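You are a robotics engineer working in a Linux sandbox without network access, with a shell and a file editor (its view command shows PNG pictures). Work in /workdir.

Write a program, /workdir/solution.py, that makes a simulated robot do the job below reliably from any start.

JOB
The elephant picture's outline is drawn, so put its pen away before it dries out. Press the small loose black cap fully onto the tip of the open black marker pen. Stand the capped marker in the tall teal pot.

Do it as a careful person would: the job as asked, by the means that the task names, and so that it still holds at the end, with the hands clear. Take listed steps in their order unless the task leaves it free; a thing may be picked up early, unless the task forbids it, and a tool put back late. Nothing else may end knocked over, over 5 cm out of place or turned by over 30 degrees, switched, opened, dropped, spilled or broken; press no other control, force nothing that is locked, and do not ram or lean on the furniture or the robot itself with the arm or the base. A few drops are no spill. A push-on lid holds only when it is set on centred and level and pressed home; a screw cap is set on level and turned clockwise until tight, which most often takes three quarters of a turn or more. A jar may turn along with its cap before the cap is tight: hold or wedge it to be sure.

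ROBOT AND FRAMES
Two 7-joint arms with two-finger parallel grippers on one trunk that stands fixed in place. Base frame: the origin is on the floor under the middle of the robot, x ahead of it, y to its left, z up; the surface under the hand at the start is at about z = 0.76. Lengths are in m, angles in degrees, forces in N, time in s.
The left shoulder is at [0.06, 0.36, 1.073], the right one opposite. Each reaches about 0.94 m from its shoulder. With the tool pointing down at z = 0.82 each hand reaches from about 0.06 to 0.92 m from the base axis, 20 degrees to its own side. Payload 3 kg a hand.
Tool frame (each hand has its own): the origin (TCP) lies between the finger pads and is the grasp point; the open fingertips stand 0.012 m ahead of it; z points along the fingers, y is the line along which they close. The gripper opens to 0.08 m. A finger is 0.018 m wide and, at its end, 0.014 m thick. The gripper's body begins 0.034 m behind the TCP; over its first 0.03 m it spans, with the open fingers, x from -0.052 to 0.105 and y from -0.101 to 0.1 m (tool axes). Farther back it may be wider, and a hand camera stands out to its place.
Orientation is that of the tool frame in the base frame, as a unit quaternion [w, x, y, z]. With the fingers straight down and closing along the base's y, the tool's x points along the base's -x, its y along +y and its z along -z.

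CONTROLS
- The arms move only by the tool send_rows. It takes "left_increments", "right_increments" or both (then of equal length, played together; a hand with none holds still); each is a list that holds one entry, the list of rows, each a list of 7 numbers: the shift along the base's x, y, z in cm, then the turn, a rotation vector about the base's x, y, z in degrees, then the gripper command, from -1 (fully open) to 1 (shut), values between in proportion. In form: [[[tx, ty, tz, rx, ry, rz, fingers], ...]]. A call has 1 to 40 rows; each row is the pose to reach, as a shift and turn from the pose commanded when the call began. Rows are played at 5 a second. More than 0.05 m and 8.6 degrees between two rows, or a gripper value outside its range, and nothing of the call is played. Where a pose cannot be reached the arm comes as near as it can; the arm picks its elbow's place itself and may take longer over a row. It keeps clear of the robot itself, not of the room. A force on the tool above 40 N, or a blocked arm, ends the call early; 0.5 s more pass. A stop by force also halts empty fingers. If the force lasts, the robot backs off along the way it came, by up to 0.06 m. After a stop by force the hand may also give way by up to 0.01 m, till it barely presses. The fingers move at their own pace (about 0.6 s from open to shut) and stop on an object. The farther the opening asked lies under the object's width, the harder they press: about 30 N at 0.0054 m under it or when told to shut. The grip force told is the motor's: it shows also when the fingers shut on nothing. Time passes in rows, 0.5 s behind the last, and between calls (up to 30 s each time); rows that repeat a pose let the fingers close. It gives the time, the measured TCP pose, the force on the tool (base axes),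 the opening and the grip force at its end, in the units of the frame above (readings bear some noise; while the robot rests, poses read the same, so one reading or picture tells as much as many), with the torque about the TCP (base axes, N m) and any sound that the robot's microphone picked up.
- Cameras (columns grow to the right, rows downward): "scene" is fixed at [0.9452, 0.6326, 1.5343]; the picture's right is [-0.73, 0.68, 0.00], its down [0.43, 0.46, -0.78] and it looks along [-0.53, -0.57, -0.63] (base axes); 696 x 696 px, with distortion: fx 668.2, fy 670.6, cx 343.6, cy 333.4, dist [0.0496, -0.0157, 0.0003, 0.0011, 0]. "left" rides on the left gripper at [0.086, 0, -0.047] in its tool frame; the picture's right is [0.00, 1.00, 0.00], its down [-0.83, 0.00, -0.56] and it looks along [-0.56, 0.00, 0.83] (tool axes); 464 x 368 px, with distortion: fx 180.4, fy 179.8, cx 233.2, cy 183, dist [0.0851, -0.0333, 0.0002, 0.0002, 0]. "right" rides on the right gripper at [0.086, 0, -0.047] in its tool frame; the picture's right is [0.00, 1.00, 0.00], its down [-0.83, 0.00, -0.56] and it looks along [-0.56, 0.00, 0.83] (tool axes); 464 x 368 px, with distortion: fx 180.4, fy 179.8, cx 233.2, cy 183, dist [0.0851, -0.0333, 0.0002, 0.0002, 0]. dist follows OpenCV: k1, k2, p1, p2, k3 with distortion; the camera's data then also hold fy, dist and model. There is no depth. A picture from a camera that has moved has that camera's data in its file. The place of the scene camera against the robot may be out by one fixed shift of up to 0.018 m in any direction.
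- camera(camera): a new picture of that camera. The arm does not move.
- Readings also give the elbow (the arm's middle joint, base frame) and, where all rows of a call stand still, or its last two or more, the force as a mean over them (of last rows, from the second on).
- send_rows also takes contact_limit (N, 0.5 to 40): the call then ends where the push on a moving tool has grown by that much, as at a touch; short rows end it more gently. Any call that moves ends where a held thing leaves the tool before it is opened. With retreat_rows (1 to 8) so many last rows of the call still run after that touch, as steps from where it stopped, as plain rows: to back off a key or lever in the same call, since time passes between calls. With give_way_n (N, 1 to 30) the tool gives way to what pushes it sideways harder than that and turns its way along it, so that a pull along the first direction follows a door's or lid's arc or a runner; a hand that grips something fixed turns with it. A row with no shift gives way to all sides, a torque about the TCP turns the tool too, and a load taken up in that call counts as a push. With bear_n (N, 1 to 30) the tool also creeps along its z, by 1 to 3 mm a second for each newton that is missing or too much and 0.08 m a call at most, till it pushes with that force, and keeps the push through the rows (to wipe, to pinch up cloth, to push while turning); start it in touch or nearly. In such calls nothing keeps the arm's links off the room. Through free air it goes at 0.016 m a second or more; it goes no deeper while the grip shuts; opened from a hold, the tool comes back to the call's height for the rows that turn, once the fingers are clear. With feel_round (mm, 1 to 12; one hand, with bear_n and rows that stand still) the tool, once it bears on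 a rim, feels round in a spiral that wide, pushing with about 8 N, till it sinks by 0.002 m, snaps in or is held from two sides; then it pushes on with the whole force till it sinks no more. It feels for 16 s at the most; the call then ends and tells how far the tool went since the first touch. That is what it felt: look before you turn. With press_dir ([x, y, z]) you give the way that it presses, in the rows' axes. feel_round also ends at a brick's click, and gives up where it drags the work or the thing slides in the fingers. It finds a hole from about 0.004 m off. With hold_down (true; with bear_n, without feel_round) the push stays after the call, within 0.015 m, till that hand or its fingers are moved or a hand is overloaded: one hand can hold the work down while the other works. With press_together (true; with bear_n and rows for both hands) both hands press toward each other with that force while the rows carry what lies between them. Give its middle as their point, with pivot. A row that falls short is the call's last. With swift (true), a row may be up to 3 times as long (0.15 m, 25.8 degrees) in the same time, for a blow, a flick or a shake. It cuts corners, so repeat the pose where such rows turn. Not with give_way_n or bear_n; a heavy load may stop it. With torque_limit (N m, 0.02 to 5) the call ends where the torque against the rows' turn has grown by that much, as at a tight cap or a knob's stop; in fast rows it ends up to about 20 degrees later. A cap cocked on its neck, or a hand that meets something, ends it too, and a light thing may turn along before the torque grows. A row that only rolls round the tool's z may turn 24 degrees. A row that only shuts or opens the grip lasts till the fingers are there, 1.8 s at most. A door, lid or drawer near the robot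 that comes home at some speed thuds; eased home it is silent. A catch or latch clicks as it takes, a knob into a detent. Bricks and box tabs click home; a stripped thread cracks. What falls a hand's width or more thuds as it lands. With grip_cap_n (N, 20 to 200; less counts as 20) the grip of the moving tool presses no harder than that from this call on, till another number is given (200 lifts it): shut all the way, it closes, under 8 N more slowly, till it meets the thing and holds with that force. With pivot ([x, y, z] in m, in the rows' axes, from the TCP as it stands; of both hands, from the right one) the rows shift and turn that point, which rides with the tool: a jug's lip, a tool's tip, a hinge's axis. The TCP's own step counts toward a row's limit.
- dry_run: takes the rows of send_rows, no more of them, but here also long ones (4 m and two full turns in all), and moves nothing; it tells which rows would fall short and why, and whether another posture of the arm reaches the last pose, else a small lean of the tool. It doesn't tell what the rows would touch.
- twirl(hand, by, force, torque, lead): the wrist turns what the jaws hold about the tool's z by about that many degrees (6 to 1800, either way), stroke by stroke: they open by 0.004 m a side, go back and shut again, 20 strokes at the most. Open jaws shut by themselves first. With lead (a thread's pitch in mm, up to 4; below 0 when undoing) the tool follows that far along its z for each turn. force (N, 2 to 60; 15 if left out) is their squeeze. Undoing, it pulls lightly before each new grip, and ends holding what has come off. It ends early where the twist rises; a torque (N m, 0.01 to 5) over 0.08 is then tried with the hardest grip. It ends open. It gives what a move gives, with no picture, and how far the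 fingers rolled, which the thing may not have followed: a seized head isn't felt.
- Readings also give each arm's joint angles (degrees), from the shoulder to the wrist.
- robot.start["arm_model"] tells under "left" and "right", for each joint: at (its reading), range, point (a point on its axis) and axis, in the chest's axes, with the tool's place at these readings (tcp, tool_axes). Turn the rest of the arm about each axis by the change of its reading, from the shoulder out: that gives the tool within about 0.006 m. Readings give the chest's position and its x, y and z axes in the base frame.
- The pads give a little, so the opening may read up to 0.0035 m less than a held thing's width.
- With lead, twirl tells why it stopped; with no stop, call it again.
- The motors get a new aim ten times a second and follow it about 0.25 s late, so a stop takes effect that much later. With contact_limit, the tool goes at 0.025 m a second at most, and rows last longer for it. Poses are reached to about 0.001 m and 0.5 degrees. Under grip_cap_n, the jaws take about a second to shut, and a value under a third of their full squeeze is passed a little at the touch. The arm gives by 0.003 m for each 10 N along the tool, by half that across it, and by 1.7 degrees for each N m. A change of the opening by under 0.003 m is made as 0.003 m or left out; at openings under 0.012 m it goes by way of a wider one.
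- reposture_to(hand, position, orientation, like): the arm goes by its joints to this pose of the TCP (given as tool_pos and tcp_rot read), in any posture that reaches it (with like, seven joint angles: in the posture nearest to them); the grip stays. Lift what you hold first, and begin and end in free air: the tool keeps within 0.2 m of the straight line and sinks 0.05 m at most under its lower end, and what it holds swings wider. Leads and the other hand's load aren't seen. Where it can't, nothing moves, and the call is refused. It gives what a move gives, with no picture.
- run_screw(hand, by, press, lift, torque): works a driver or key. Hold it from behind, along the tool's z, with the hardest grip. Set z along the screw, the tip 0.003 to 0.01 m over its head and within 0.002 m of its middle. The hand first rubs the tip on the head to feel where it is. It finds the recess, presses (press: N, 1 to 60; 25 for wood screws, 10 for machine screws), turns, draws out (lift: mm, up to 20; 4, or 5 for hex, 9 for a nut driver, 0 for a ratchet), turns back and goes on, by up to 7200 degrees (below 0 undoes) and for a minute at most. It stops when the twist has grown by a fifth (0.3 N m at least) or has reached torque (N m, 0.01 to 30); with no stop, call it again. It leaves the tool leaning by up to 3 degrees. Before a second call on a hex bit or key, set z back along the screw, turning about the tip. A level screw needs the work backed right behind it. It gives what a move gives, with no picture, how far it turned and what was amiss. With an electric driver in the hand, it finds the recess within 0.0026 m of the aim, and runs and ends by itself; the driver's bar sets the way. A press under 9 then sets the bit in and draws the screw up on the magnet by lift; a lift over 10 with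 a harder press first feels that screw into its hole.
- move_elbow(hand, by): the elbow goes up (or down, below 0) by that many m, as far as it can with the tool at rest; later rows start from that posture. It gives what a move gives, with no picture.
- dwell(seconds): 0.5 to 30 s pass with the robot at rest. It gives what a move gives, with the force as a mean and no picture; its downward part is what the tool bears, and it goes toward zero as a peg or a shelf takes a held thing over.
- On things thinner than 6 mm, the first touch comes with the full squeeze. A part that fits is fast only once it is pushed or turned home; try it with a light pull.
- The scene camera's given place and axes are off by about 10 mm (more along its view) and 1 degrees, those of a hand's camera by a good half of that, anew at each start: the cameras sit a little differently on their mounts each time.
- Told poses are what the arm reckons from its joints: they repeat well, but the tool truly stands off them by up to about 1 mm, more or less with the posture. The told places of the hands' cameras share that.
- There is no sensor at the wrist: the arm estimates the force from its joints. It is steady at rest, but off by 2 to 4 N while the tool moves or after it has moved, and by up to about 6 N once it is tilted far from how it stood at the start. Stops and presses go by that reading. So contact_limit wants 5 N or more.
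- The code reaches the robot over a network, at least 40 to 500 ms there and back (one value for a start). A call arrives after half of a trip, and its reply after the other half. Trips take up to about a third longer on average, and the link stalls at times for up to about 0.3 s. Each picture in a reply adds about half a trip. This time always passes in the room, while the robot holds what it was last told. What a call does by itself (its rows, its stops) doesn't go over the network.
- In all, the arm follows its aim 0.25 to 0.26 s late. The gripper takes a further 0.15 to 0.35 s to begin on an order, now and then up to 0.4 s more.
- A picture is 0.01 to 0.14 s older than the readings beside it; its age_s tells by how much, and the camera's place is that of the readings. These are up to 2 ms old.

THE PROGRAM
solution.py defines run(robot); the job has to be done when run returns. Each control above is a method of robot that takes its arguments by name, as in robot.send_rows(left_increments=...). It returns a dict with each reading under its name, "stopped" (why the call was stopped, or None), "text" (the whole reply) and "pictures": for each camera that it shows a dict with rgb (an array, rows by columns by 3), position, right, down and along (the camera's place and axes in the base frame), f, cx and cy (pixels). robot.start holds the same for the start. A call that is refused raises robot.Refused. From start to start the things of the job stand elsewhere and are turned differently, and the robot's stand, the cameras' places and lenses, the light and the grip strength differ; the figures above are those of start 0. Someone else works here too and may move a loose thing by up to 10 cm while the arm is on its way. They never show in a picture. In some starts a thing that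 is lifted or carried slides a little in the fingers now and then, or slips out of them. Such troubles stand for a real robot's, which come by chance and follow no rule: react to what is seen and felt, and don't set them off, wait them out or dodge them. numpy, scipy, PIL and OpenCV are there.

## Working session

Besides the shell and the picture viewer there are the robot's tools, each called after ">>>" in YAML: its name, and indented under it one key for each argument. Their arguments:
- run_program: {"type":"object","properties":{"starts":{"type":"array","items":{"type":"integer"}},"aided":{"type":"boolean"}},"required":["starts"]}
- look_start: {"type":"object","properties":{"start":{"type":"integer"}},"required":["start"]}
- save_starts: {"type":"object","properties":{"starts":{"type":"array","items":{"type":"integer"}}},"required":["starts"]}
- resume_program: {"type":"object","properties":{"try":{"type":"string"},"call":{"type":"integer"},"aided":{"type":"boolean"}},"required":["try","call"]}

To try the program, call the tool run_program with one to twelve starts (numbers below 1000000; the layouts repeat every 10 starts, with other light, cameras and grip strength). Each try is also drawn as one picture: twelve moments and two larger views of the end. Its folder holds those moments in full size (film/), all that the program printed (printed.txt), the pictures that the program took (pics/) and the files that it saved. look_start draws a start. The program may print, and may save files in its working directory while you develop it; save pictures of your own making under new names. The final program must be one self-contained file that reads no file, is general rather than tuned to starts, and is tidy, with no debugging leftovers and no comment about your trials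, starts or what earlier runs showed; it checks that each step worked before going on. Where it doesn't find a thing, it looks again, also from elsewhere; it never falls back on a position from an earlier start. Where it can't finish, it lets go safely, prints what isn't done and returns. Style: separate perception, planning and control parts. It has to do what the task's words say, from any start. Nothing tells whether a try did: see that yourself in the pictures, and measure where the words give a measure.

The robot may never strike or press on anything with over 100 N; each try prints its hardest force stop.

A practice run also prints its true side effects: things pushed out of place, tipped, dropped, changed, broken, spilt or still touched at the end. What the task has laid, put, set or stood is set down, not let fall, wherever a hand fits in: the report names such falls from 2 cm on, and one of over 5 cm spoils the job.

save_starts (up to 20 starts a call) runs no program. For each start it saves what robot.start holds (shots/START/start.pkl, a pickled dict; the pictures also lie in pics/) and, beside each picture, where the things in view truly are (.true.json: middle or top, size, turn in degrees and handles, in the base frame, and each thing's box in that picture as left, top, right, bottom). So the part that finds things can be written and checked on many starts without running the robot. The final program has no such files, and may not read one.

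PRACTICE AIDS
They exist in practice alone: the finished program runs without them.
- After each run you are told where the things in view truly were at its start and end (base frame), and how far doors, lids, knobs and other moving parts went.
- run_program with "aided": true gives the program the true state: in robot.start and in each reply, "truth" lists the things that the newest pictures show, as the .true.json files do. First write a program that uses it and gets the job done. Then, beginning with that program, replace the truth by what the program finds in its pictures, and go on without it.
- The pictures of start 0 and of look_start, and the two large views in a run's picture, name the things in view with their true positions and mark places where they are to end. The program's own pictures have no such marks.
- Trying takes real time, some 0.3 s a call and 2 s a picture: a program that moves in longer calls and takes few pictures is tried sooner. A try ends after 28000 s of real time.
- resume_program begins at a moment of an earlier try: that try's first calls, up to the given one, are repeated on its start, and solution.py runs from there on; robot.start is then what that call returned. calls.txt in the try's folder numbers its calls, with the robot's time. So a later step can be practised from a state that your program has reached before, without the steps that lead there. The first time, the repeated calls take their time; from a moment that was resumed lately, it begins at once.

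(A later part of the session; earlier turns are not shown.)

```bash
cd /workdir && cat src/c_rod.py
```

```text
def outline_points(eye, shape, centre, axis, stations):
    """A rod's silhouette as seen from eye: points, outward directions and directions along it.

    First come the two flanks at the stations, then five points on the rear and on the front.
    Centres and axes may be given in rows, for many poses at once.
    """
    centre, axis = centre[..., None, :], axis[..., None, :]

    def dot(a, b):
        return (a * b).sum(axis=-1, keepdims=True)

    to_eye = eye - centre - axis * dot(eye - centre, axis)
    toward = unit(to_eye)
    across = np.cross(axis, toward)
    radii = shape.radius(stations)[:, None]
    sine = np.minimum(radii / np.maximum(dot(to_eye, toward), 1e-6), 0.9)
    parts = []
    for side in (-1, 1):
        outward = side * across * np.sqrt(1 - sine ** 2) + toward * sine
        parts.append((centre + stations[:, None] * axis + radii * outward, outward, axis + 0 * outward))
    arc = np.radians([-50, -25, 0, 25, 50])[:, None]
    for end, station in ((-1, shape.stations[0]), (1, shape.stations[-1])):
        middle = centre + station * axis
        far = np.where(end * dot(eye - middle, axis) > 0, -toward, toward)
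        rim = middle + shape.radius(station) * (np.cos(arc) * far + np.sin(arc) * across)
        parts.append((rim, end * axis + 0 * rim, np.cos(arc) * across - np.sin(arc) * far))
    return [np.concatenate(part, axis=-2) for part in zip(*parts)]


def outline_stations(shape, span):
    """Stations within a span, close together near the ends."""
    first, last = shape.stations[0], shape.stations[-1]
    near_end = np.array([1, 1.7, 2.4]) * MM
    stations = np.r_[first + 0.6 * MM + near_end, np.arange(first + 5 * MM, last - 4 * MM, 2 * MM),
                     last - near_end]
    return stations[(stations >= span[0]) & (stations <= span[1])]


class Outline:
    """The edges that one view shows of a rod, looked for near the given pose."""

    def __init__(self, view, rod, bulges, reach, span):
        shape = rod.shape
        self.view, self.stations = view, outline_stations(shape, span)
        on_clip = (self.stations > shape.clip[0]) & (self.stations < shape.clip[1])
        self.on_clip = np.r_[np.kron(np.eye(2), on_clip[:, None]), np.zeros((10, 2))]
        points, outward, along = self._points(rod, bulges)
        pixels = view.project(points)
        self.normals = image_normals(pixels, view.project(points + MM * along),
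                                     view.project(points + MM * outward))
        width = 2 * max(shape.radii) / float(view.pixel_size(rod.centre))
        self.edges, height = view.edges(pixels, self.normals, min(reach, 0.6 * width + 1))
        ends = [span[0] <= shape.stations[i] <= span[1] for i in (0, -1)]
        wanted = np.r_[np.ones(2 * len(self.stations), bool), np.repeat(ends, 5)]
        self.seen = wanted & view.shows(points, margin=3)
        self.found = self.seen & (height > 8)

    def _points(self, rod, bulges):
        points, outward, along = outline_points(self.view.camera.p, rod.shape, rod.centre,
                                                rod.axis, self.stations)
        return points + (self.on_clip @ bulges)[:, None] * outward, outward, along

    def misfit(self, rod, bulges):
        pixels = self.view.project(self._points(rod, bulges)[0])
        return ((pixels - self.edges) * self.normals).sum(axis=1)


def clip_line(views, rod, widenings):
    """The line across the rod on which a clip explains how much wider each view shows it."""
    lines = heading(np.arange(0, 180, 5)) @ frame(rod.axis, TOOL_X + 0.1 * TOOL_Y + UP).T
    across = np.array([unit(np.cross(rod.axis, rod.centre - view.camera.p)) for view in views])
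    expected = np.maximum(6.9 * abs(lines @ across.T) - 4.1, 0)
    weights = np.exp(-((expected - widenings / MM) ** 2).sum(axis=1) / 0.5) + 1e-12
    return np.linalg.eigh((lines.T * weights) @ lines)[1][:, -1]


def fit_rod(views, guess, prior, reaches=(5, 3, 2), span=(-1, 1)):
    """Fit a rod's pose to its edges.  prior(rod) gives further residuals, in deviations.

    Returns the rod and, for each view, the share of its outline that lies on an edge.
    """
    tilts = frame(guess.axis, np.eye(3)[np.argmin(abs(guess.axis))])[:, :2]
    has_clip = guess.shape is not PEN

    def unpack(x):
        rod = Rod(guess.shape, guess.centre + x[:3] * MM, unit(guess.axis + tilts @ np.radians(x[3:5])))
        return rod, x[5:].reshape(-1, 2) * MM if has_clip else np.zeros((len(views), 2))

    def residuals(x):
        rod, bulges = unpack(x)
        errors = [soften(o.misfit(rod, b), 0.15 * reach + 0.3)[o.found]
                  for o, b in zip(outlines, bulges)]
        return np.concatenate(errors + [prior(rod), x[:5] / 30, x[5:] / 5])

    count = 2 * len(views) * has_clip
    x = np.r_[np.zeros(5), np.full(count, 0.5)]
    bounds = (np.r_[np.full(5, -np.inf), np.zeros(count)],
              np.r_[np.full(5, np.inf), np.full(count, CLIP_HEIGHT / MM)])
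    for reach in reaches:
        rod, bulges = unpack(x)
        outlines = [Outline(view, rod, b, reach, span) for view, b in zip(views, bulges)]
        x = least_squares(residuals, x, bounds=bounds, max_nfev=20, ftol=1e-4).x
    rod, bulges = unpack(x)
    if has_clip:
        rod.clip = clip_line(views, rod, bulges.sum(axis=1))
    return rod, [np.sum(o.found & (abs(o.misfit(rod, b)) < 1.3)) / max(o.seen.sum(), 12)
                 for o, b in zip(outlines, bulges)]


def edge_scores(view, shape, centres, axes, span=(-1, 1)):
    """For each pose, the mean step from dark to light across the rod's outline."""
    stations = outline_stations(shape, span)[::2]
    points, outward, _ = outline_points(view.camera.p, shape, centres, axes, stations)
    pixels = view.project(points)
    normals = view.project(points + MM * outward) - pixels
    normals = unit(normals) * np.maximum(np.linalg.norm(normals, axis=-1, keepdims=True), 1.3)
    step = sample(view.log_light, pixels + normals) - sample(view.log_light, pixels - normals)
    ends = [span[0] <= shape.stations[i] <= span[1] for i in (0, -1)]
    weights = np.r_[np.ones(2 * len(stations)), np.repeat(ends, 5)]
    return (np.clip(step, -0.2, 0.7) * view.shows(points)) @ weights / weights.sum()


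def settle_on_table(view, rod):
    """The pose near a rod's at which its outline follows the view's edges best."""
    along = unit(at_height(rod.centre - view.camera.p, 0)) if rod.upright else rod.axis
    across = np.cross(UP, along)
    for scale in (1.0, 0.4):
        turns = [0] if rod.upright else range(-3, 4)
        grid = np.array(list(product(range(-4, 5), range(-4, 5), turns))) * scale
        centres = rod.centre + (2.5 * grid[:, :1] * along + 1.2 * grid[:, 1:2] * across) * MM
        axes = unit(rod.axis + grid[:, 2:] * across * 1.2 * MM / rod.shape.front)
        best = np.argmax(edge_scores(view, rod.shape, centres, axes))
        rod = Rod(rod.shape, centres[best], axes[best])
    return rod


def front_lead(view, rod):
    """How much more the rod's front looks like the front than its rear does; 0 if undecided.

    The front is darker, having no label; the pen's front is also the narrower end.
    """
    across = unit(np.cross(rod.axis, rod.centre - view.camera.p))
    ends = (rod, rod.reversed())
    offsets = np.arange(-8, 8.1, 0.5)[:, None, None] * MM * across

    def darkness(end, stations):
        points = end.point(stations) + offsets
        level = view.read(view.light, points)
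        outside = 0.5 * (level[:3].mean(axis=0) + level[-3:].mean(axis=0))
        return np.clip(1 - level / outside, 0, 1) if view.shows(points[16]).all() else None

    tips = [darkness(end, rod.shape.stations[-1] - np.array([2, 3, 4, 5]) * MM) for end in ends]
    necks = [darkness(end, np.linspace(*rod.shape.plain, 8)) for end in ends]
    if any(part is None for part in tips + necks):
        return 0.0
    widths = [tip.sum() / max(tip.max(axis=0).mean(), 0.05) + 1 for tip in tips]
    fills = [neck[10:23].mean() + 0.02 for neck in necks]
    narrower = np.log(widths[1] / widths[0])
    return float(np.log(fills[0] / fills[1]) * 0.5 + (narrower if rod.shape is PEN else -narrower))


def resting_height(shape, upright):
    return TABLE + (-shape.stations[0] if upright else max(shape.radii))


def on_table(rod):
    """Prior for a rod that lies or stands on the table, or on something flat on it."""
    rise = (rod.centre[2] - resting_height(rod.shape, rod.upright)) / (1.5 * MM)
    lean = rod.axis[:2] if rod.upright else [rod.axis[2], 0.0]
    return np.r_[rise, np.degrees(lean) / 0.5]


def rod_scores(view, shape, centres, axes):
    """How well the view bears out a dark rod at each of the poses, from 0 to 1."""
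    first, last = shape.stations[0], shape.stations[-1]
    stations = np.linspace(first + 5 * MM, last - 4 * MM, 5 if shape is CAP else 14)
    plain = (stations >= shape.plain[0]) & (stations <= shape.plain[1])
    sight = unit(centres - view.camera.p)
    across = unit(np.cross(axes, sight))[:, None]
    middles = centres[:, None] + stations[:, None] * axes[:, None]
    radii = shape.radius(stations)[:, None]
    blur = 1.5 * view.pixel_size(centres)[:, None, None] + (3 if shape is CAP else 1.5) * MM
    seen = view.shows(middles)

    def darker(dark, light, full=0.5):
        return np.clip((light - dark) / full, 0, 1)

    core = np.stack([view.read(view.log_light, middles + k * radii * across)
                     for k in (-0.75, -0.45, 0, 0.45, 0.75)])
    darkest, both_sides = core.min(axis=0), np.maximum(core[:2].min(axis=0), core[3:].min(axis=0))
    dark = np.where(plain, np.minimum(both_sides, darkest + 0.4), darkest)
    beside = [view.read(view.log_light, middles + k * (radii + blur) * across) for k in (-1, 1)]
    full = np.where(plain, 0.55, 0.4)
    flanks = seen * 0.5 * (darker(dark, np.minimum(*beside), full)
                           + darker(dark, np.mean(beside, axis=0), full))
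    score = flanks.sum(axis=1) / np.maximum(seen.sum(axis=1), 0.8 * len(stations))
    score *= np.sqrt(flanks[:, plain].mean(axis=1))

    tone = np.median(dark[:, plain], axis=1)
    lengthwise = unit(axes - sight * (sight * axes).sum(axis=1, keepdims=True))
    slant = abs((sight * axes).sum(axis=1, keepdims=True))
    ends = []
    for sign, station in ((-1, first), (1, shape.front)):
        past = slant * shape.radius(station) + blur[:, 0] + MM
        point = centres + station * axes + sign * past * lengthwise
        ends.append(np.where(view.shows(point), darker(tone, view.read(view.log_light, point)), 0.6))
    score *= 0.3 + 0.7 * np.minimum(*ends)

    coloured = seen & (view.read(view.paint, middles) > 0.4)
    score *= np.where(coloured.sum(axis=1) > 1, 0.3, 1.0)
    if shape is not CAP:
        label = darker(tone[:, None], core[1:4].max(axis=0))[:, ~plain].mean(axis=1)
        score *= 0.65 + 0.35 * np.minimum(2 * label, 1)
    return score


def likeness(view, rod):
    """How well a fitted rod agrees with the view in outline, colour and size, from 0 to 1."""
    shape, pixel = rod.shape, float(view.pixel_size(rod.centre))
    first, last = shape.stations[0], shape.stations[-1]
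    sight = unit(rod.centre - view.camera.p)
    across = unit(np.cross(rod.axis, sight))

    def band(layer, stations, offsets):
        sideways = np.multiply.outer(np.array(offsets) * MM, across)
        return view.read(layer, rod.point(stations) + sideways[:, None])

    def darkness(stations):
        core = band(view.log_light, stations, np.linspace(-2.5, 2.5, 5)).mean(axis=0)
        beside = band(view.log_light, stations, [-8 - pixel / MM, 8 + pixel / MM]).min(axis=0)
        return np.mean((beside - core) * view.shows(rod.point(stations)))

    body, plain = np.arange(first + 4 * MM, last - 3 * MM, 2 * MM), np.linspace(*shape.plain, 16)
    colour = np.sort(band(view.paint, body, [-2.5, 0, 2.5]).max(axis=0))[-5]
    mottle = np.ptp(np.median(band(view.log_light, plain, np.linspace(-3, 3, 5)), axis=0))
    slant = abs(sight @ rod.axis)
    past = (max(shape.radii) * slant + pixel + np.array([2, 4, 6]) * MM) / np.sqrt(1.01 - slant ** 2)
    overhang = max(darkness(first - past), darkness(last + past)) / max(darkness(plain), 0.2)

    outline = Outline(view, rod, np.zeros(2), 2 + 3 * MM / pixel, (body[0], body[-1]))
    flanks = slice(0, 2 * len(outline.stations))
    narrower = outline.misfit(rod, np.zeros(2))[flanks].reshape(2, -1).sum(axis=0) * pixel / MM
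    both = outline.found[flanks].reshape(2, -1).all(axis=0)
    narrower = np.percentile(narrower[both], 30) if both.sum() > 3 else np.inf

    shifts = np.array([a * across + b * rod.axis
                       for a, b in product(range(-2, 3), (-5, -2.5, 0, 2.5, 5))]) * MM
    return float(rod_scores(view, shape, rod.centre + shifts, rod.axis + 0 * shifts).max()
                 * np.interp(colour, [0.25, 0.5], [1, 0.1])
                 * np.interp(overhang, [0.35, 0.8], [1, 0.1])
                 * np.interp(narrower, [1.2, 2.8], [1, 0.3])
                 * np.interp(mottle * (shape is not PEN), [0.45, 0.8], [1, 0.3]))


def level_grid(near, radius, step, height):
    steps = np.arange(-radius, radius, step)
    x, y = np.meshgrid(near[0] + steps, near[1] + steps, indexing="ij")
    return np.stack([x, y, np.full_like(x, height)], axis=-1)


def dark_spots(view, near, radius, height):
    """Points at this height at which the view shows something dark and narrow."""
    points = level_grid(near, radius, 2.5 * MM, height)
    level = view.read(view.log_light, points)
    darkness = cv2.morphologyEx(level, cv2.MORPH_BLACKHAT, np.ones((15, 15)))
    hollow = level <= cv2.blur(level, (5, 5))
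    sharp = (view.pixel_size(points) < 2.8 * MM) & (unit(points - view.camera.p)[..., 2] < -0.45)
    return points[(darkness > 0.35) & hollow & sharp & view.shows(points)]


def guess_rods(view, shape, near, radius):
    """Rough poses on the table around a point at which the view may show a shape."""
    if shape is CAP:
        postures = [heading(np.arange(0, 180, 10)), -UP[None]]
    else:
        postures = [heading(np.arange(0, 360, 3))]
    for ways in postures:
        spots = dark_spots(view, near, radius, resting_height(shape, abs(ways[0, 2]) > 0.5))
        spots, axes = np.repeat(spots, len(ways), axis=0), np.tile(ways, (len(spots), 1))
        centres = spots - np.mean(shape.plain) * axes
        ends = [view.read(view.log_light, centres + station * axes) for station in shape.plain]
        keep = np.maximum(*ends) < view.read(view.log_light, spots) + 0.6
        centres, axes = centres[keep], axes[keep]
        scores = np.concatenate([[]] + [rod_scores(view, shape, centres[i:i + 8000], axes[i:i + 8000])
                                        for i in range(0, len(centres), 8000)])
        scores[abs((unit(centres - view.camera.p) * axes).sum(axis=1)) > 0.95] = 0
        for _ in range(5):
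            if not scores.size or scores.max() < 0.3:
                break
            best = np.argmax(scores)
            yield Rod(shape, centres[best], axes[best])
            offsets = centres - centres[best]
            along = np.clip(offsets @ axes[best], -shape.front, shape.front)
            scores[np.linalg.norm(offsets - np.outer(along, axes[best]), axis=1) < 15 * MM] = 0


def fit_on_table(view, guess):
    """The rod near a guess in one view, the right way round, as (quality, rod)."""
    rod = settle_on_table(view, guess)
    if rod.shape is not CAP and front_lead(view, rod) < 0:
        rod = settle_on_table(view, rod.reversed())
    rod, (share,) = fit_rod([view], rod, on_table, (3, 2))
    return share * likeness(view, rod), rod


def find_rods(view, shape, near, radius):
    """What looks like the shape on the table around a point, as (quality, rod), best first."""
    found = [fit_on_table(view, guess) for guess in guess_rods(view, shape, near, radius)]
    return sorted((item for item in found if item[0] > 0.3), key=lambda item: -item[0])


def ranked_places(views, shape):
    """The distinct places at which the shape may be, those that most views agree on first."""
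    found = [item for view in views for item in find_rods(view, shape, [0.6, 0], 0.65)]

    def support(rod):
        return sum(quality ** 2 for quality, fellow in found
                   if length(fellow.middle - rod.middle) < 12 * MM and fellow.upright == rod.upright)

    places = []
    for rod in sorted((rod for _, rod in found), key=support, reverse=True):
        if all(length(rod.centre - better) > 0.05 for better in places):
            places.append(rod.centre)
    return places


def confirm_rod(views, found):
    """Of the rods found in the last of these close views, the one that is surely there, or None.

    One view cannot tell a standing cap from a lying one, so an earlier view has to agree.
    """
    confirmed = []
    for quality, rod in found:
        whole = views[-1].shows(rod.point(np.array([rod.shape.stations[0], rod.shape.front]))).all()
        if rod.shape is not CAP:
            confirmed.append((quality * whole, rod))
            continue
        for pair in product(views[:-1], views[-1:]):
            agreed, shares = fit_rod(pair, rod, on_table)
            qualities = [share * likeness(view, agreed) for view, share in zip(pair, shares)]
            if whole and np.all(abs(on_table(agreed)) < 4):
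                confirmed.append((np.sqrt(np.prod(qualities)), agreed))
    quality, rod = max(confirmed, key=lambda item: item[0], default=(0, None))
    return rod if quality > 0.5 else None


def fit_held(views, tool, hold, span):
    """Measure how a rod lies between the fingers, starting from how it was thought to lie.

    Returns the rod in the tool's frame and the least share of its outline that a view bore out.
    """
    into_tool, grip = tool.inverse(), -hold.centre @ hold.axis

    def between_pads(rod):
        held = rod.moved(into_tool)
        moved = held.point(grip) - hold.point(grip)
        slide = moved @ hold.axis
        return np.r_[(moved - slide * hold.axis) / (2 * MM), slide / (6 * MM),
                     np.degrees(held.axis[1]) / 2]

    best, best_shares = hold, [0.0]
    for slide, pivot in product((0, 7 * MM, -7 * MM), (0, 7, -7, 15, -15)):
        slid = Rod(hold.shape, hold.point(slide), hold.axis)
        guess = slid.moved(tool * Pose(np.zeros(3), turn([0, pivot, 0])))
        rod, shares = fit_rod(views, guess, between_pads, (12, 6, 3, 2), span)
        if sum(shares) > sum(best_shares):
            best, best_shares = rod.moved(into_tool), shares
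        if min(best_shares) > 0.7:
            break
    return best, min(best_shares)


def in_pot_score(view, pot):
    """How clearly the view shows the marker's upper part leaning on the pot's rim, from 0 to 1."""
    best = 0.0
    for rim in heading(np.arange(0, 360, 1.5)) * (POT_RADIUS - 7 * MM) + pot:
        feet = level_grid(pot, 0.03, 5 * MM, TABLE + 4 * MM).reshape(-1, 3)
        feet = feet[np.linalg.norm((feet - pot)[:, :2], axis=1) < 0.03]
        axes = unit(rim - feet)
        centres = feet - MARKER.stations[0] * axes
        best = max(best, edge_scores(view, MARKER, centres, axes, (20 * MM, 1)).max() / 0.7)
    return best


POT_SCORE = 0.42


def find_pot(view, near, radius):
    """The middle of the pot's rim, a thin teal ring, as (score, point)."""
    step, border = 2 * MM, 25
    points = level_grid(near, radius + border * step, step, TABLE + POT_HEIGHT)
    teal = view.read(view.teal, points)
    seen = view.shows(points) & (view.pixel_size(points) < 2.8 * MM)
    size = len(points) - 2 * border

    def around(layer, angle, distance):
        i, j = border + np.rint(heading(angle)[:2] * distance / step).astype(int)
        return layer[i:i + size, j:j + size]

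    ring, inner, outer = cv2.dilate(teal, np.ones((2, 2)), anchor=(0, 0)), 0, 0
    for angle in range(0, 360, 10):
        rim, shown = around(ring, angle, POT_RADIUS), around(seen, angle, POT_RADIUS)
        inner = inner + shown * np.clip((rim - around(teal, angle, 0.75 * POT_RADIUS)) / 0.12, -1, 1)
        outer = outer + shown * np.clip((rim - around(teal, angle, 1.3 * POT_RADIUS)) / 0.25, 0, 1)
    scores = cv2.blur(np.maximum(inner, 0) * outer / 36 ** 2, (2, 2))
    i, j = np.unravel_index(np.argmax(scores), scores.shape)
    return float(scores[i, j]), points[i + border, j + border]


def clutter(views, patches, rod):
    """For each patch of table points, how much of it shows edges of other things than the rod.

    The newest view that shows a patch counts; a patch that none shows is taken as full.
    """
    result = np.full(len(patches), np.nan)
    for view in reversed(views):
        todo = np.flatnonzero(np.isnan(result))
        points = patches[todo]
        seen = view.shows(points) & (view.pixel_size(points) < 2.2 * MM)
        busy = np.clip((view.contrast - 0.25) / 0.5, 0, 1)
        ends = view.project(rod.point(np.array([rod.shape.stations[0], rod.shape.front])))
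        width = 14 * MM / float(view.pixel_size(rod.centre)) + 9
        cv2.line(busy, *map(tuple, np.clip(ends, -2000, 2000).astype(int).tolist()), 0, int(width))
        shown = seen.mean(axis=1) > 0.9
        result[todo[shown]] = (view.read(busy, points) * seen).mean(axis=1)[shown]
    return np.nan_to_num(result, nan=1.0)
```

```bash
cd /workdir && cat src/d_plan.py src/e_ctrl.py
```

```text
# ======================================================================== planning

SHOULDERS = {"left": np.array([0.06, 0.36, 1.073]), "right": np.array([0.06, -0.36, 1.073])}
MID_TWIST = {"left": -45.0, "right": 45.0}      # middle of the last joint's range
STRETCH = (0.24, 0.712)                         # least and most, from shoulder to wrist
FINGERTIP = 12.2 * MM                           # ahead of the TCP
TRAVEL = TABLE + 0.16                           # TCP height that clears the pot
HOME_DEPTH = 33.5 * MM                          # of the pen's tip in the closed cap
PEN_GRIP = -22 * MM                             # stations of the TCP for the join
CAP_GRIP = -9 * MM
CAP_IN_HAND = Rod(CAP, -CAP_GRIP * TOOL_Z, TOOL_Z)


def taker(shape):
    """The hand that brings a rod to the join."""
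    return CAP_HAND if shape is CAP else PEN_HAND


def other(hand):
    return "left" if hand == "right" else "right"


def outward(hand, point):
    return unit(at_height(point - SHOULDERS[hand], 0))


def tool_down(point, x):
    return Pose(np.array(point, float), frame(-UP, x))


def tilt_and_yaw(pose):
    tilt = swing(-UP, pose.R[:, 2])
    return tilt, azimuth_of(turn(-tilt) @ pose.R[:, 0])


def twist_of(hand, pose):
    """The tool's turn from where its x points back to the shoulder, within the joint's range."""
    twist = tilt_and_yaw(pose)[1] - azimuth_of(-outward(hand, pose.p))
    return (twist - MID_TWIST[hand] + 180) % 360 - 180 + MID_TWIST[hand]


def stretch(hand, pose):
    """Distance from the shoulder to the wrist."""
    z = pose.R[:, 2]
    flange = pose.p - 0.21 * z - SHOULDERS[hand]
    along = flange @ z
    return np.hypot(along, length(flange - along * z) - 0.088)


def reachable(hand, pose):
    near_trunk = pose.p[0] < 0.25
    twisted = abs(twist_of(hand, pose) - MID_TWIST[hand]) > 152
    return STRETCH[0] < stretch(hand, pose) < STRETCH[1] and not near_trunk and not twisted


def path(hand, start, goal, count):
    """Poses along a straight line that turn the way round which the wrist allows."""
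    (tilt, yaw), (goal_tilt, _) = tilt_and_yaw(start), tilt_and_yaw(goal)
    sweep = (twist_of(hand, goal) - twist_of(hand, start)
             + azimuth_of(outward(hand, goal.p)) - azimuth_of(outward(hand, start.p)))
    return [Pose(start.p + t * (goal.p - start.p),
                 turn(tilt + t * (goal_tilt - tilt)) @ frame(-UP, heading(yaw + t * sweep)))
            for t in np.linspace(0, 1, count + 1)[1:]]


def rows_needed(hand, start, goal, step):
    poses = [start] + path(hand, start, goal, 24)
    angle = max(length(rotvec_of(b.R @ a.R.T)) for a, b in zip(poses, poses[1:])) * 24
    return max(1, int(np.ceil(length(goal.p - start.p) / step)), int(np.ceil(angle / 7.5)))


def rest_pose(hand, loaded):
    side = 1 if hand == "left" else -1
    if loaded:
        return tool_down([0.54, 0.35 * side, TRAVEL], -TOOL_X)
    return tool_down([0.52, 0.42 * side, TABLE + 0.26], -TOOL_X)


def lookouts():
    """Hands and poses from which, one after another, the whole table is seen."""
    spots = [(0.42, 0.2), (0.50, -0.18), (0.66, -0.1), (0.62, 0.25), (0.62, -0.42),
             (0.36, -0.12), (0.38, -0.45), (0.45, 0.48), (0.72, 0.1)]
    return [("left" if y > 0 else "right", tool_down([x, y, TABLE + 0.29], -TOOL_X))
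            for x, y in spots]


def viewpoints(hand, point, height):
    """Poses from which the hand's camera sees a point obliquely, each from another side."""
    poses = []
    for side in (-35, 35, 0, -80, 80):
        back = turn(side * UP) @ -outward(hand, point)
        pose = tool_down(at_height(point + 0.025 * back, height), back)
        now = stretch(hand, pose)
        shift = np.clip(now, STRETCH[0] + 0.03, STRETCH[1] - 0.012) - now
        pose = pose.shifted(shift * outward(hand, pose.p))
        if abs(shift) < 0.12 and reachable(hand, pose):
            poses.append(pose)
    return poses


def pot_gap(pose, pot):
    """Level distance between the pot's wall and the body of a hand that points down."""
    if pot is None:
        return 1.0
    x, y, _ = pose.inverse().apply(at_height(pot, pose.p[2]))
    palm = np.hypot(max(abs(x) - 0.04, 0), max(abs(y) - 0.105, 0))
    camera = np.hypot(max(abs(x - 0.027) - 0.08, 0), max(abs(y) - 0.025, 0))
    return min(palm, camera) - POT_RADIUS


def patch(pose, xs, ys):
    """Table points under a tool, on a grid given in mm along its level x and y."""
    x = unit(at_height(pose.R[:, 0], 0))
    grid = np.array(list(product(xs, ys))) * MM
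    return at_height(pose.p, TABLE) + grid[:, :1] * x + grid[:, 1:] * np.cross(UP, x)


def ready_to_join(hand, hold):
    """Whether a rod is held so that the two hands can meet without touching."""
    grip = -hold.centre @ hold.axis
    if hold.shape is CAP:
        aligned = min(angle_between(hold.axis, way) for way in (TOOL_Z, TOOL_X)) < 18
        return hand == CAP_HAND and aligned and -19 * MM < grip < -3 * MM
    front = hold.point(PEN.front)
    camera = np.array([[0.105, 0, -0.034], [0.105, 0, -0.064]])
    overhang = np.max((camera - front) @ hold.axis)
    aligned = angle_between(hold.axis, TOOL_X) < 14
    return hand == PEN_HAND and aligned and overhang < 22 * MM and grip > -40 * MM


def grasp_poses(rod):
    """Ways to take a rod off the table, as (tool pose, cost)."""
    if rod.upright:
        for yaw, lean in product(range(0, 360, 15), (0, -15, -25)):
            axes = frame(-UP, heading(yaw)) @ turn(lean * TOOL_Y)
            on_clip = 0 if rod.clip is None else abs(axes[:, 1] @ rod.clip)
            yield Pose(rod.point(CAP_GRIP), axes), abs(lean) / 50 + 0.3 * on_clip
        return
    stations = [CAP_GRIP, 0] if rod.shape is CAP else np.array([-22, -27, -8, 4, 16, 38, -45]) * MM
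    for station, sign, lean in product(stations, (1, -1), (0, 15, -15, 28)):
        axes = frame(-UP, sign * rod.axis) @ turn(-lean * TOOL_Y)
        drop = FINGERTIP * np.cos(np.radians(lean)) + 8 * MM * abs(np.sin(np.radians(lean)))
        point = at_height(rod.point(station), rod.centre[2] - max(rod.shape.radii) + drop)
        yield Pose(point, axes), abs(lean) / 50 + abs(station) + 0.03 * (sign < 0)


def plan_grasp(rod, views, pot, tolerance):
    """The best hand and pose to take a rod with: fit for the join if there is room for that."""
    options = [(hand, pose, cost) for pose, cost in grasp_poses(rod) for hand in HANDS
               if reachable(hand, pose) and pot_gap(pose, pot) > 8 * MM]
    if not options:
        return None
    sides = np.r_[np.arange(-40, -9, 4), np.arange(12, 41, 4)]
    crowding = clutter(views, np.array([patch(pose, range(-10, 11, 5), sides)
                                        for _, pose, _ in options]), rod)
    costs = []
    for (hand, pose, cost), crowd in zip(options, crowding):
        hold = rod.moved(pose.inverse())
        final = ready_to_join(hand, hold) and pose.R[2, 2] < -0.99 and crowd < tolerance
        costs.append(cost + 2 * crowd - 2 * final + 0.8 * (hand != taker(rod.shape))
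                     + 10 * max(0.03 - pot_gap(pose, pot), 0)
                     + abs(twist_of(hand, pose) - 0.5 * MID_TWIST[hand]) / 2000)
    return options[int(np.argmin(costs))][:2]


def follow(pose, old, new):
    """The pose moved along the table as the rod was."""
    yaw = 0 if new.upright else azimuth_of(new.axis) - azimuth_of(old.axis)
    rotation = turn(yaw * UP)
    point = new.centre + rotation @ (pose.p - old.centre)
    return Pose(at_height(point, pose.p[2]), rotation @ pose.R)


def holding_pose(hold, rod, tool_side, world_side):
    """The tool pose that brings a held rod to a place, with a tool direction toward one side."""
    axes = frame(rod.axis, world_side) @ frame(hold.axis, tool_side).T
    return Pose(rod.centre - axes @ hold.centre, axes)


def plan_set_down(hand, hold, tool, views, pot):
    """A pose that puts a held rod on a clear spot where its own hand can take it well."""
    shape, now = hold.shape, hold.moved(tool)
    standing = shape is CAP and abs(hold.axis[2]) > 0.7
    options = []
    for spot in level_grid([0.58, 0.0], 0.36, 0.02, resting_height(shape, standing)).reshape(-1, 3):
        if not 0.48 < spot[0] < 0.78:
            continue
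        back = -outward(taker(shape), spot)
        if standing:
            rod = Rod(shape, spot, -UP)
            pose, next_pose = holding_pose(hold, rod, TOOL_X, tool.R[:, 0]), tool_down(spot, back)
        else:
            rod = Rod(shape, spot, back)
            pose = holding_pose(hold, rod, TOOL_Z, -UP)
            next_pose = tool_down(rod.point(PEN_GRIP - 0.025), back)
        if (reachable(hand, pose) and reachable(taker(shape), next_pose)
                and min(pot_gap(pose, pot), pot_gap(next_pose, pot)) > 0.03):
            options.append((pose, rod))
    if not options:
        return None
    half = 40 if shape is CAP else 85
    patches = np.array([patch(tool_down(rod.centre, -TOOL_X if standing else rod.axis),
                              range(-half, half + 1, 5), range(-50, 51, 5)) for _, rod in options])
    distances = np.array([length((rod.centre - now.centre)[:2]) for _, rod in options])
    return options[int(np.argmin(8 * clutter(views, patches, now) + distances))]


@dataclass
class Meeting:
    """Where the pen's tip is held for the join, and how the pen points."""
    tip: np.ndarray
    axis: np.ndarray

    @property
    def below(self):
        return frame(self.axis, -UP)[:, 0]

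    @property
    def beside(self):
        return np.cross(self.below, self.axis)

    def pen_pose(self, hold):
        rod = Rod(hold.shape, self.tip - PEN.front * self.axis, self.axis)
        return holding_pose(hold, rod, TOOL_Z, self.below)

    def cap_pose(self, hold, pen, depth):
        """The pose that holds the cap on the pen's axis, with the tip this deep in it."""
        rod = Rod(CAP, pen.point(PEN.front - depth + CAP.front), -pen.axis)
        return holding_pose(hold, rod, TOOL_Y, -self.below)


def plan_meetings(pot):
    """Meetings for the two hands, best first: those that keep the pot out of the cameras' way."""
    meetings = [Meeting(np.array([x, y, TABLE + 0.2]), heading(azimuth, 50))
                for azimuth in (135, 115, 155) for x, y in ((0.58, -0.05), (0.60, -0.16), (0.62, 0.04))]

    def cost(meeting):
        sight = unit(meeting.below + 0.25 * meeting.beside - 0.12 * meeting.axis)
        line = meeting.tip + np.outer(np.linspace(0.1, 0.2, 5), sight / -sight[2])
        gap = 1.0 if pot is None else np.linalg.norm((line - pot)[:, :2], axis=1).min()
        return 30 * max(0.09 - gap, 0) + 0.05 * next(i for i, m in enumerate(meetings) if m is meeting)

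    return sorted(meetings, key=cost)


def pot_pose(hold, pot, height):
    """The pose that holds the marker upright over the pot's middle, its rear end at this height."""
    rod = Rod(MARKER, at_height(pot, height - MARKER.stations[0]), UP)
    return holding_pose(hold, rod, TOOL_X, turn(-40 * UP) @ -outward(CAP_HAND, pot))


# ========================================================================= control

class Setback(Exception):
    """A step went wrong; the job can go on from how things are now."""


class GiveUp(Exception):
    """The job cannot be finished."""


class Body:
    """The two arms, what their hands hold, and the cameras."""

    def __init__(self, robot):
        self.robot, self.reading = robot, robot.start
        self.aim = {hand: self.pose(hand) for hand in HANDS}
        self.gap = {hand: self.opening(hand) for hand in HANDS}
        self.held = dict.fromkeys(HANDS)        # rods in their tools' frames
        self.dropped = []                       # rods where they were last held
        pictures = robot.start["pictures"]
        self.cameras = {hand: HandCamera(pictures[hand], self.pose(hand)) for hand in HANDS}
        self.first_views = {hand: self.cameras[hand].view(pictures[hand], self.opening(hand))
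                            for hand in HANDS}

    def pose(self, hand):
        w, x, y, z = self.reading[hand + "_tcp_rot"]
        return Pose(np.array(self.reading[hand + "_tool_pos"], float),
                    Rotation.from_quat([x, y, z, w]).as_matrix())

    def opening(self, hand):
        return self.reading[hand + "_opening"]

    def force(self, hand):
        return np.array(self.reading[hand + "_ft_force"], float)

    def heard(self, sound):
        return any("heard" in line and sound in line for line in self.reading["text"].splitlines())

    def load(self, hand):
        """The held rod in the base frame."""
        return self.held[hand].moved(self.pose(hand))

    def look(self, name):
        picture = self.robot.camera(camera=name)["pictures"][name]
        if name == "scene":
            return View(picture, told_pose(picture))
        return self.cameras[name].view(picture, self.opening(name))

    def _play(self, paths, options):
        """One call of rows; returns why it stopped, or None."""
        rows = {}
        for hand, poses in paths.items():
            start, fingers = self.aim[hand], float(np.clip(1 - self.gap[hand] / 0.04, -1, 1))
            rows[hand + "_increments"] = [[
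                (100 * (pose.p - start.p)).tolist() + rotvec_of(pose.R @ start.R.T).tolist()
                + [fingers] for pose in poses]]
        try:
            self.reading = self.robot.send_rows(**rows, **options)
        except self.robot.Refused as refusal:
            raise Setback(f"a move was refused ({refusal})") from refusal
        stopped = self.reading["stopped"]
        astray = stopped or "bear_n" in options or "out of reach" in self.reading["text"]
        for hand, poses in paths.items():
            self.aim[hand] = self.pose(hand) if astray else poses[-1]
        self._check_loads()
        return stopped

    def _check_loads(self):
        lost = [hand for hand in HANDS if self.held[hand] and self.opening(hand) < 5 * MM]
        for hand in lost:
            self.dropped.append(self.load(hand))
            self.held[hand] = None
        if lost:
            raise Setback(f"the {self.dropped[-1].shape.name} slipped out of the fingers")

    def run(self, goals, step=0.035, rest=0, **options):
        """Move hands together on straight lines; returns why they stopped early, or None."""
        count = max(rows_needed(hand, self.aim[hand], goal, step) for hand, goal in goals.items())
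        paths = {hand: path(hand, self.aim[hand], goal, count) + [goal] * rest
                 for hand, goal in goals.items()}
        for first in range(0, count + rest, 40):
            stopped = self._play({h: poses[first:first + 40] for h, poses in paths.items()}, options)
            if stopped:
                return stopped
        return None

    def move(self, hand, goal, step=0.035, rest=0):
        """Move through free air, and check that the hand got there."""
        stopped = self.run({hand: goal}, step, rest)
        reached = self.pose(hand)
        if stopped or length(reached.p - goal.p) > 8 * MM:
            self.aim[hand] = reached
            raise Setback(f"the {hand} hand did not get where it should ({stopped or 'out of reach'})")

    def touch(self, hand, goal, step=5 * MM, limit=6):
        """Move slowly; returns whether the hand met something on the way."""
        return self.run({hand: goal}, step, contact_limit=limit) is not None

    def rise(self, hand, height):
        if self.aim[hand].p[2] < height - 5 * MM:
            self.run({hand: self.aim[hand].at_height(height)}, step=0.025)

    def travel(self, hand, goal, height=TRAVEL):
        """Up to a safe height, across, and down to the goal."""
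        self.rise(hand, height)
        if goal.p[2] < height - 5 * MM:
            self.move(hand, goal.at_height(height))
        self.move(hand, goal)

    def fingers(self, hand, gap):
        self.gap[hand] = gap
        self.run({hand: self.aim[hand]}, rest=2)

    def grip(self, hand, hold, widths):
        """Shut the fingers; returns whether they stopped on something of the right width."""
        self.fingers(hand, 0)
        if widths[0] < self.opening(hand) < widths[1]:
            self.held[hand] = hold
        return self.held[hand] is not None

    def release(self, hand, gap):
        self.held[hand] = None
        self.fingers(hand, gap)
```

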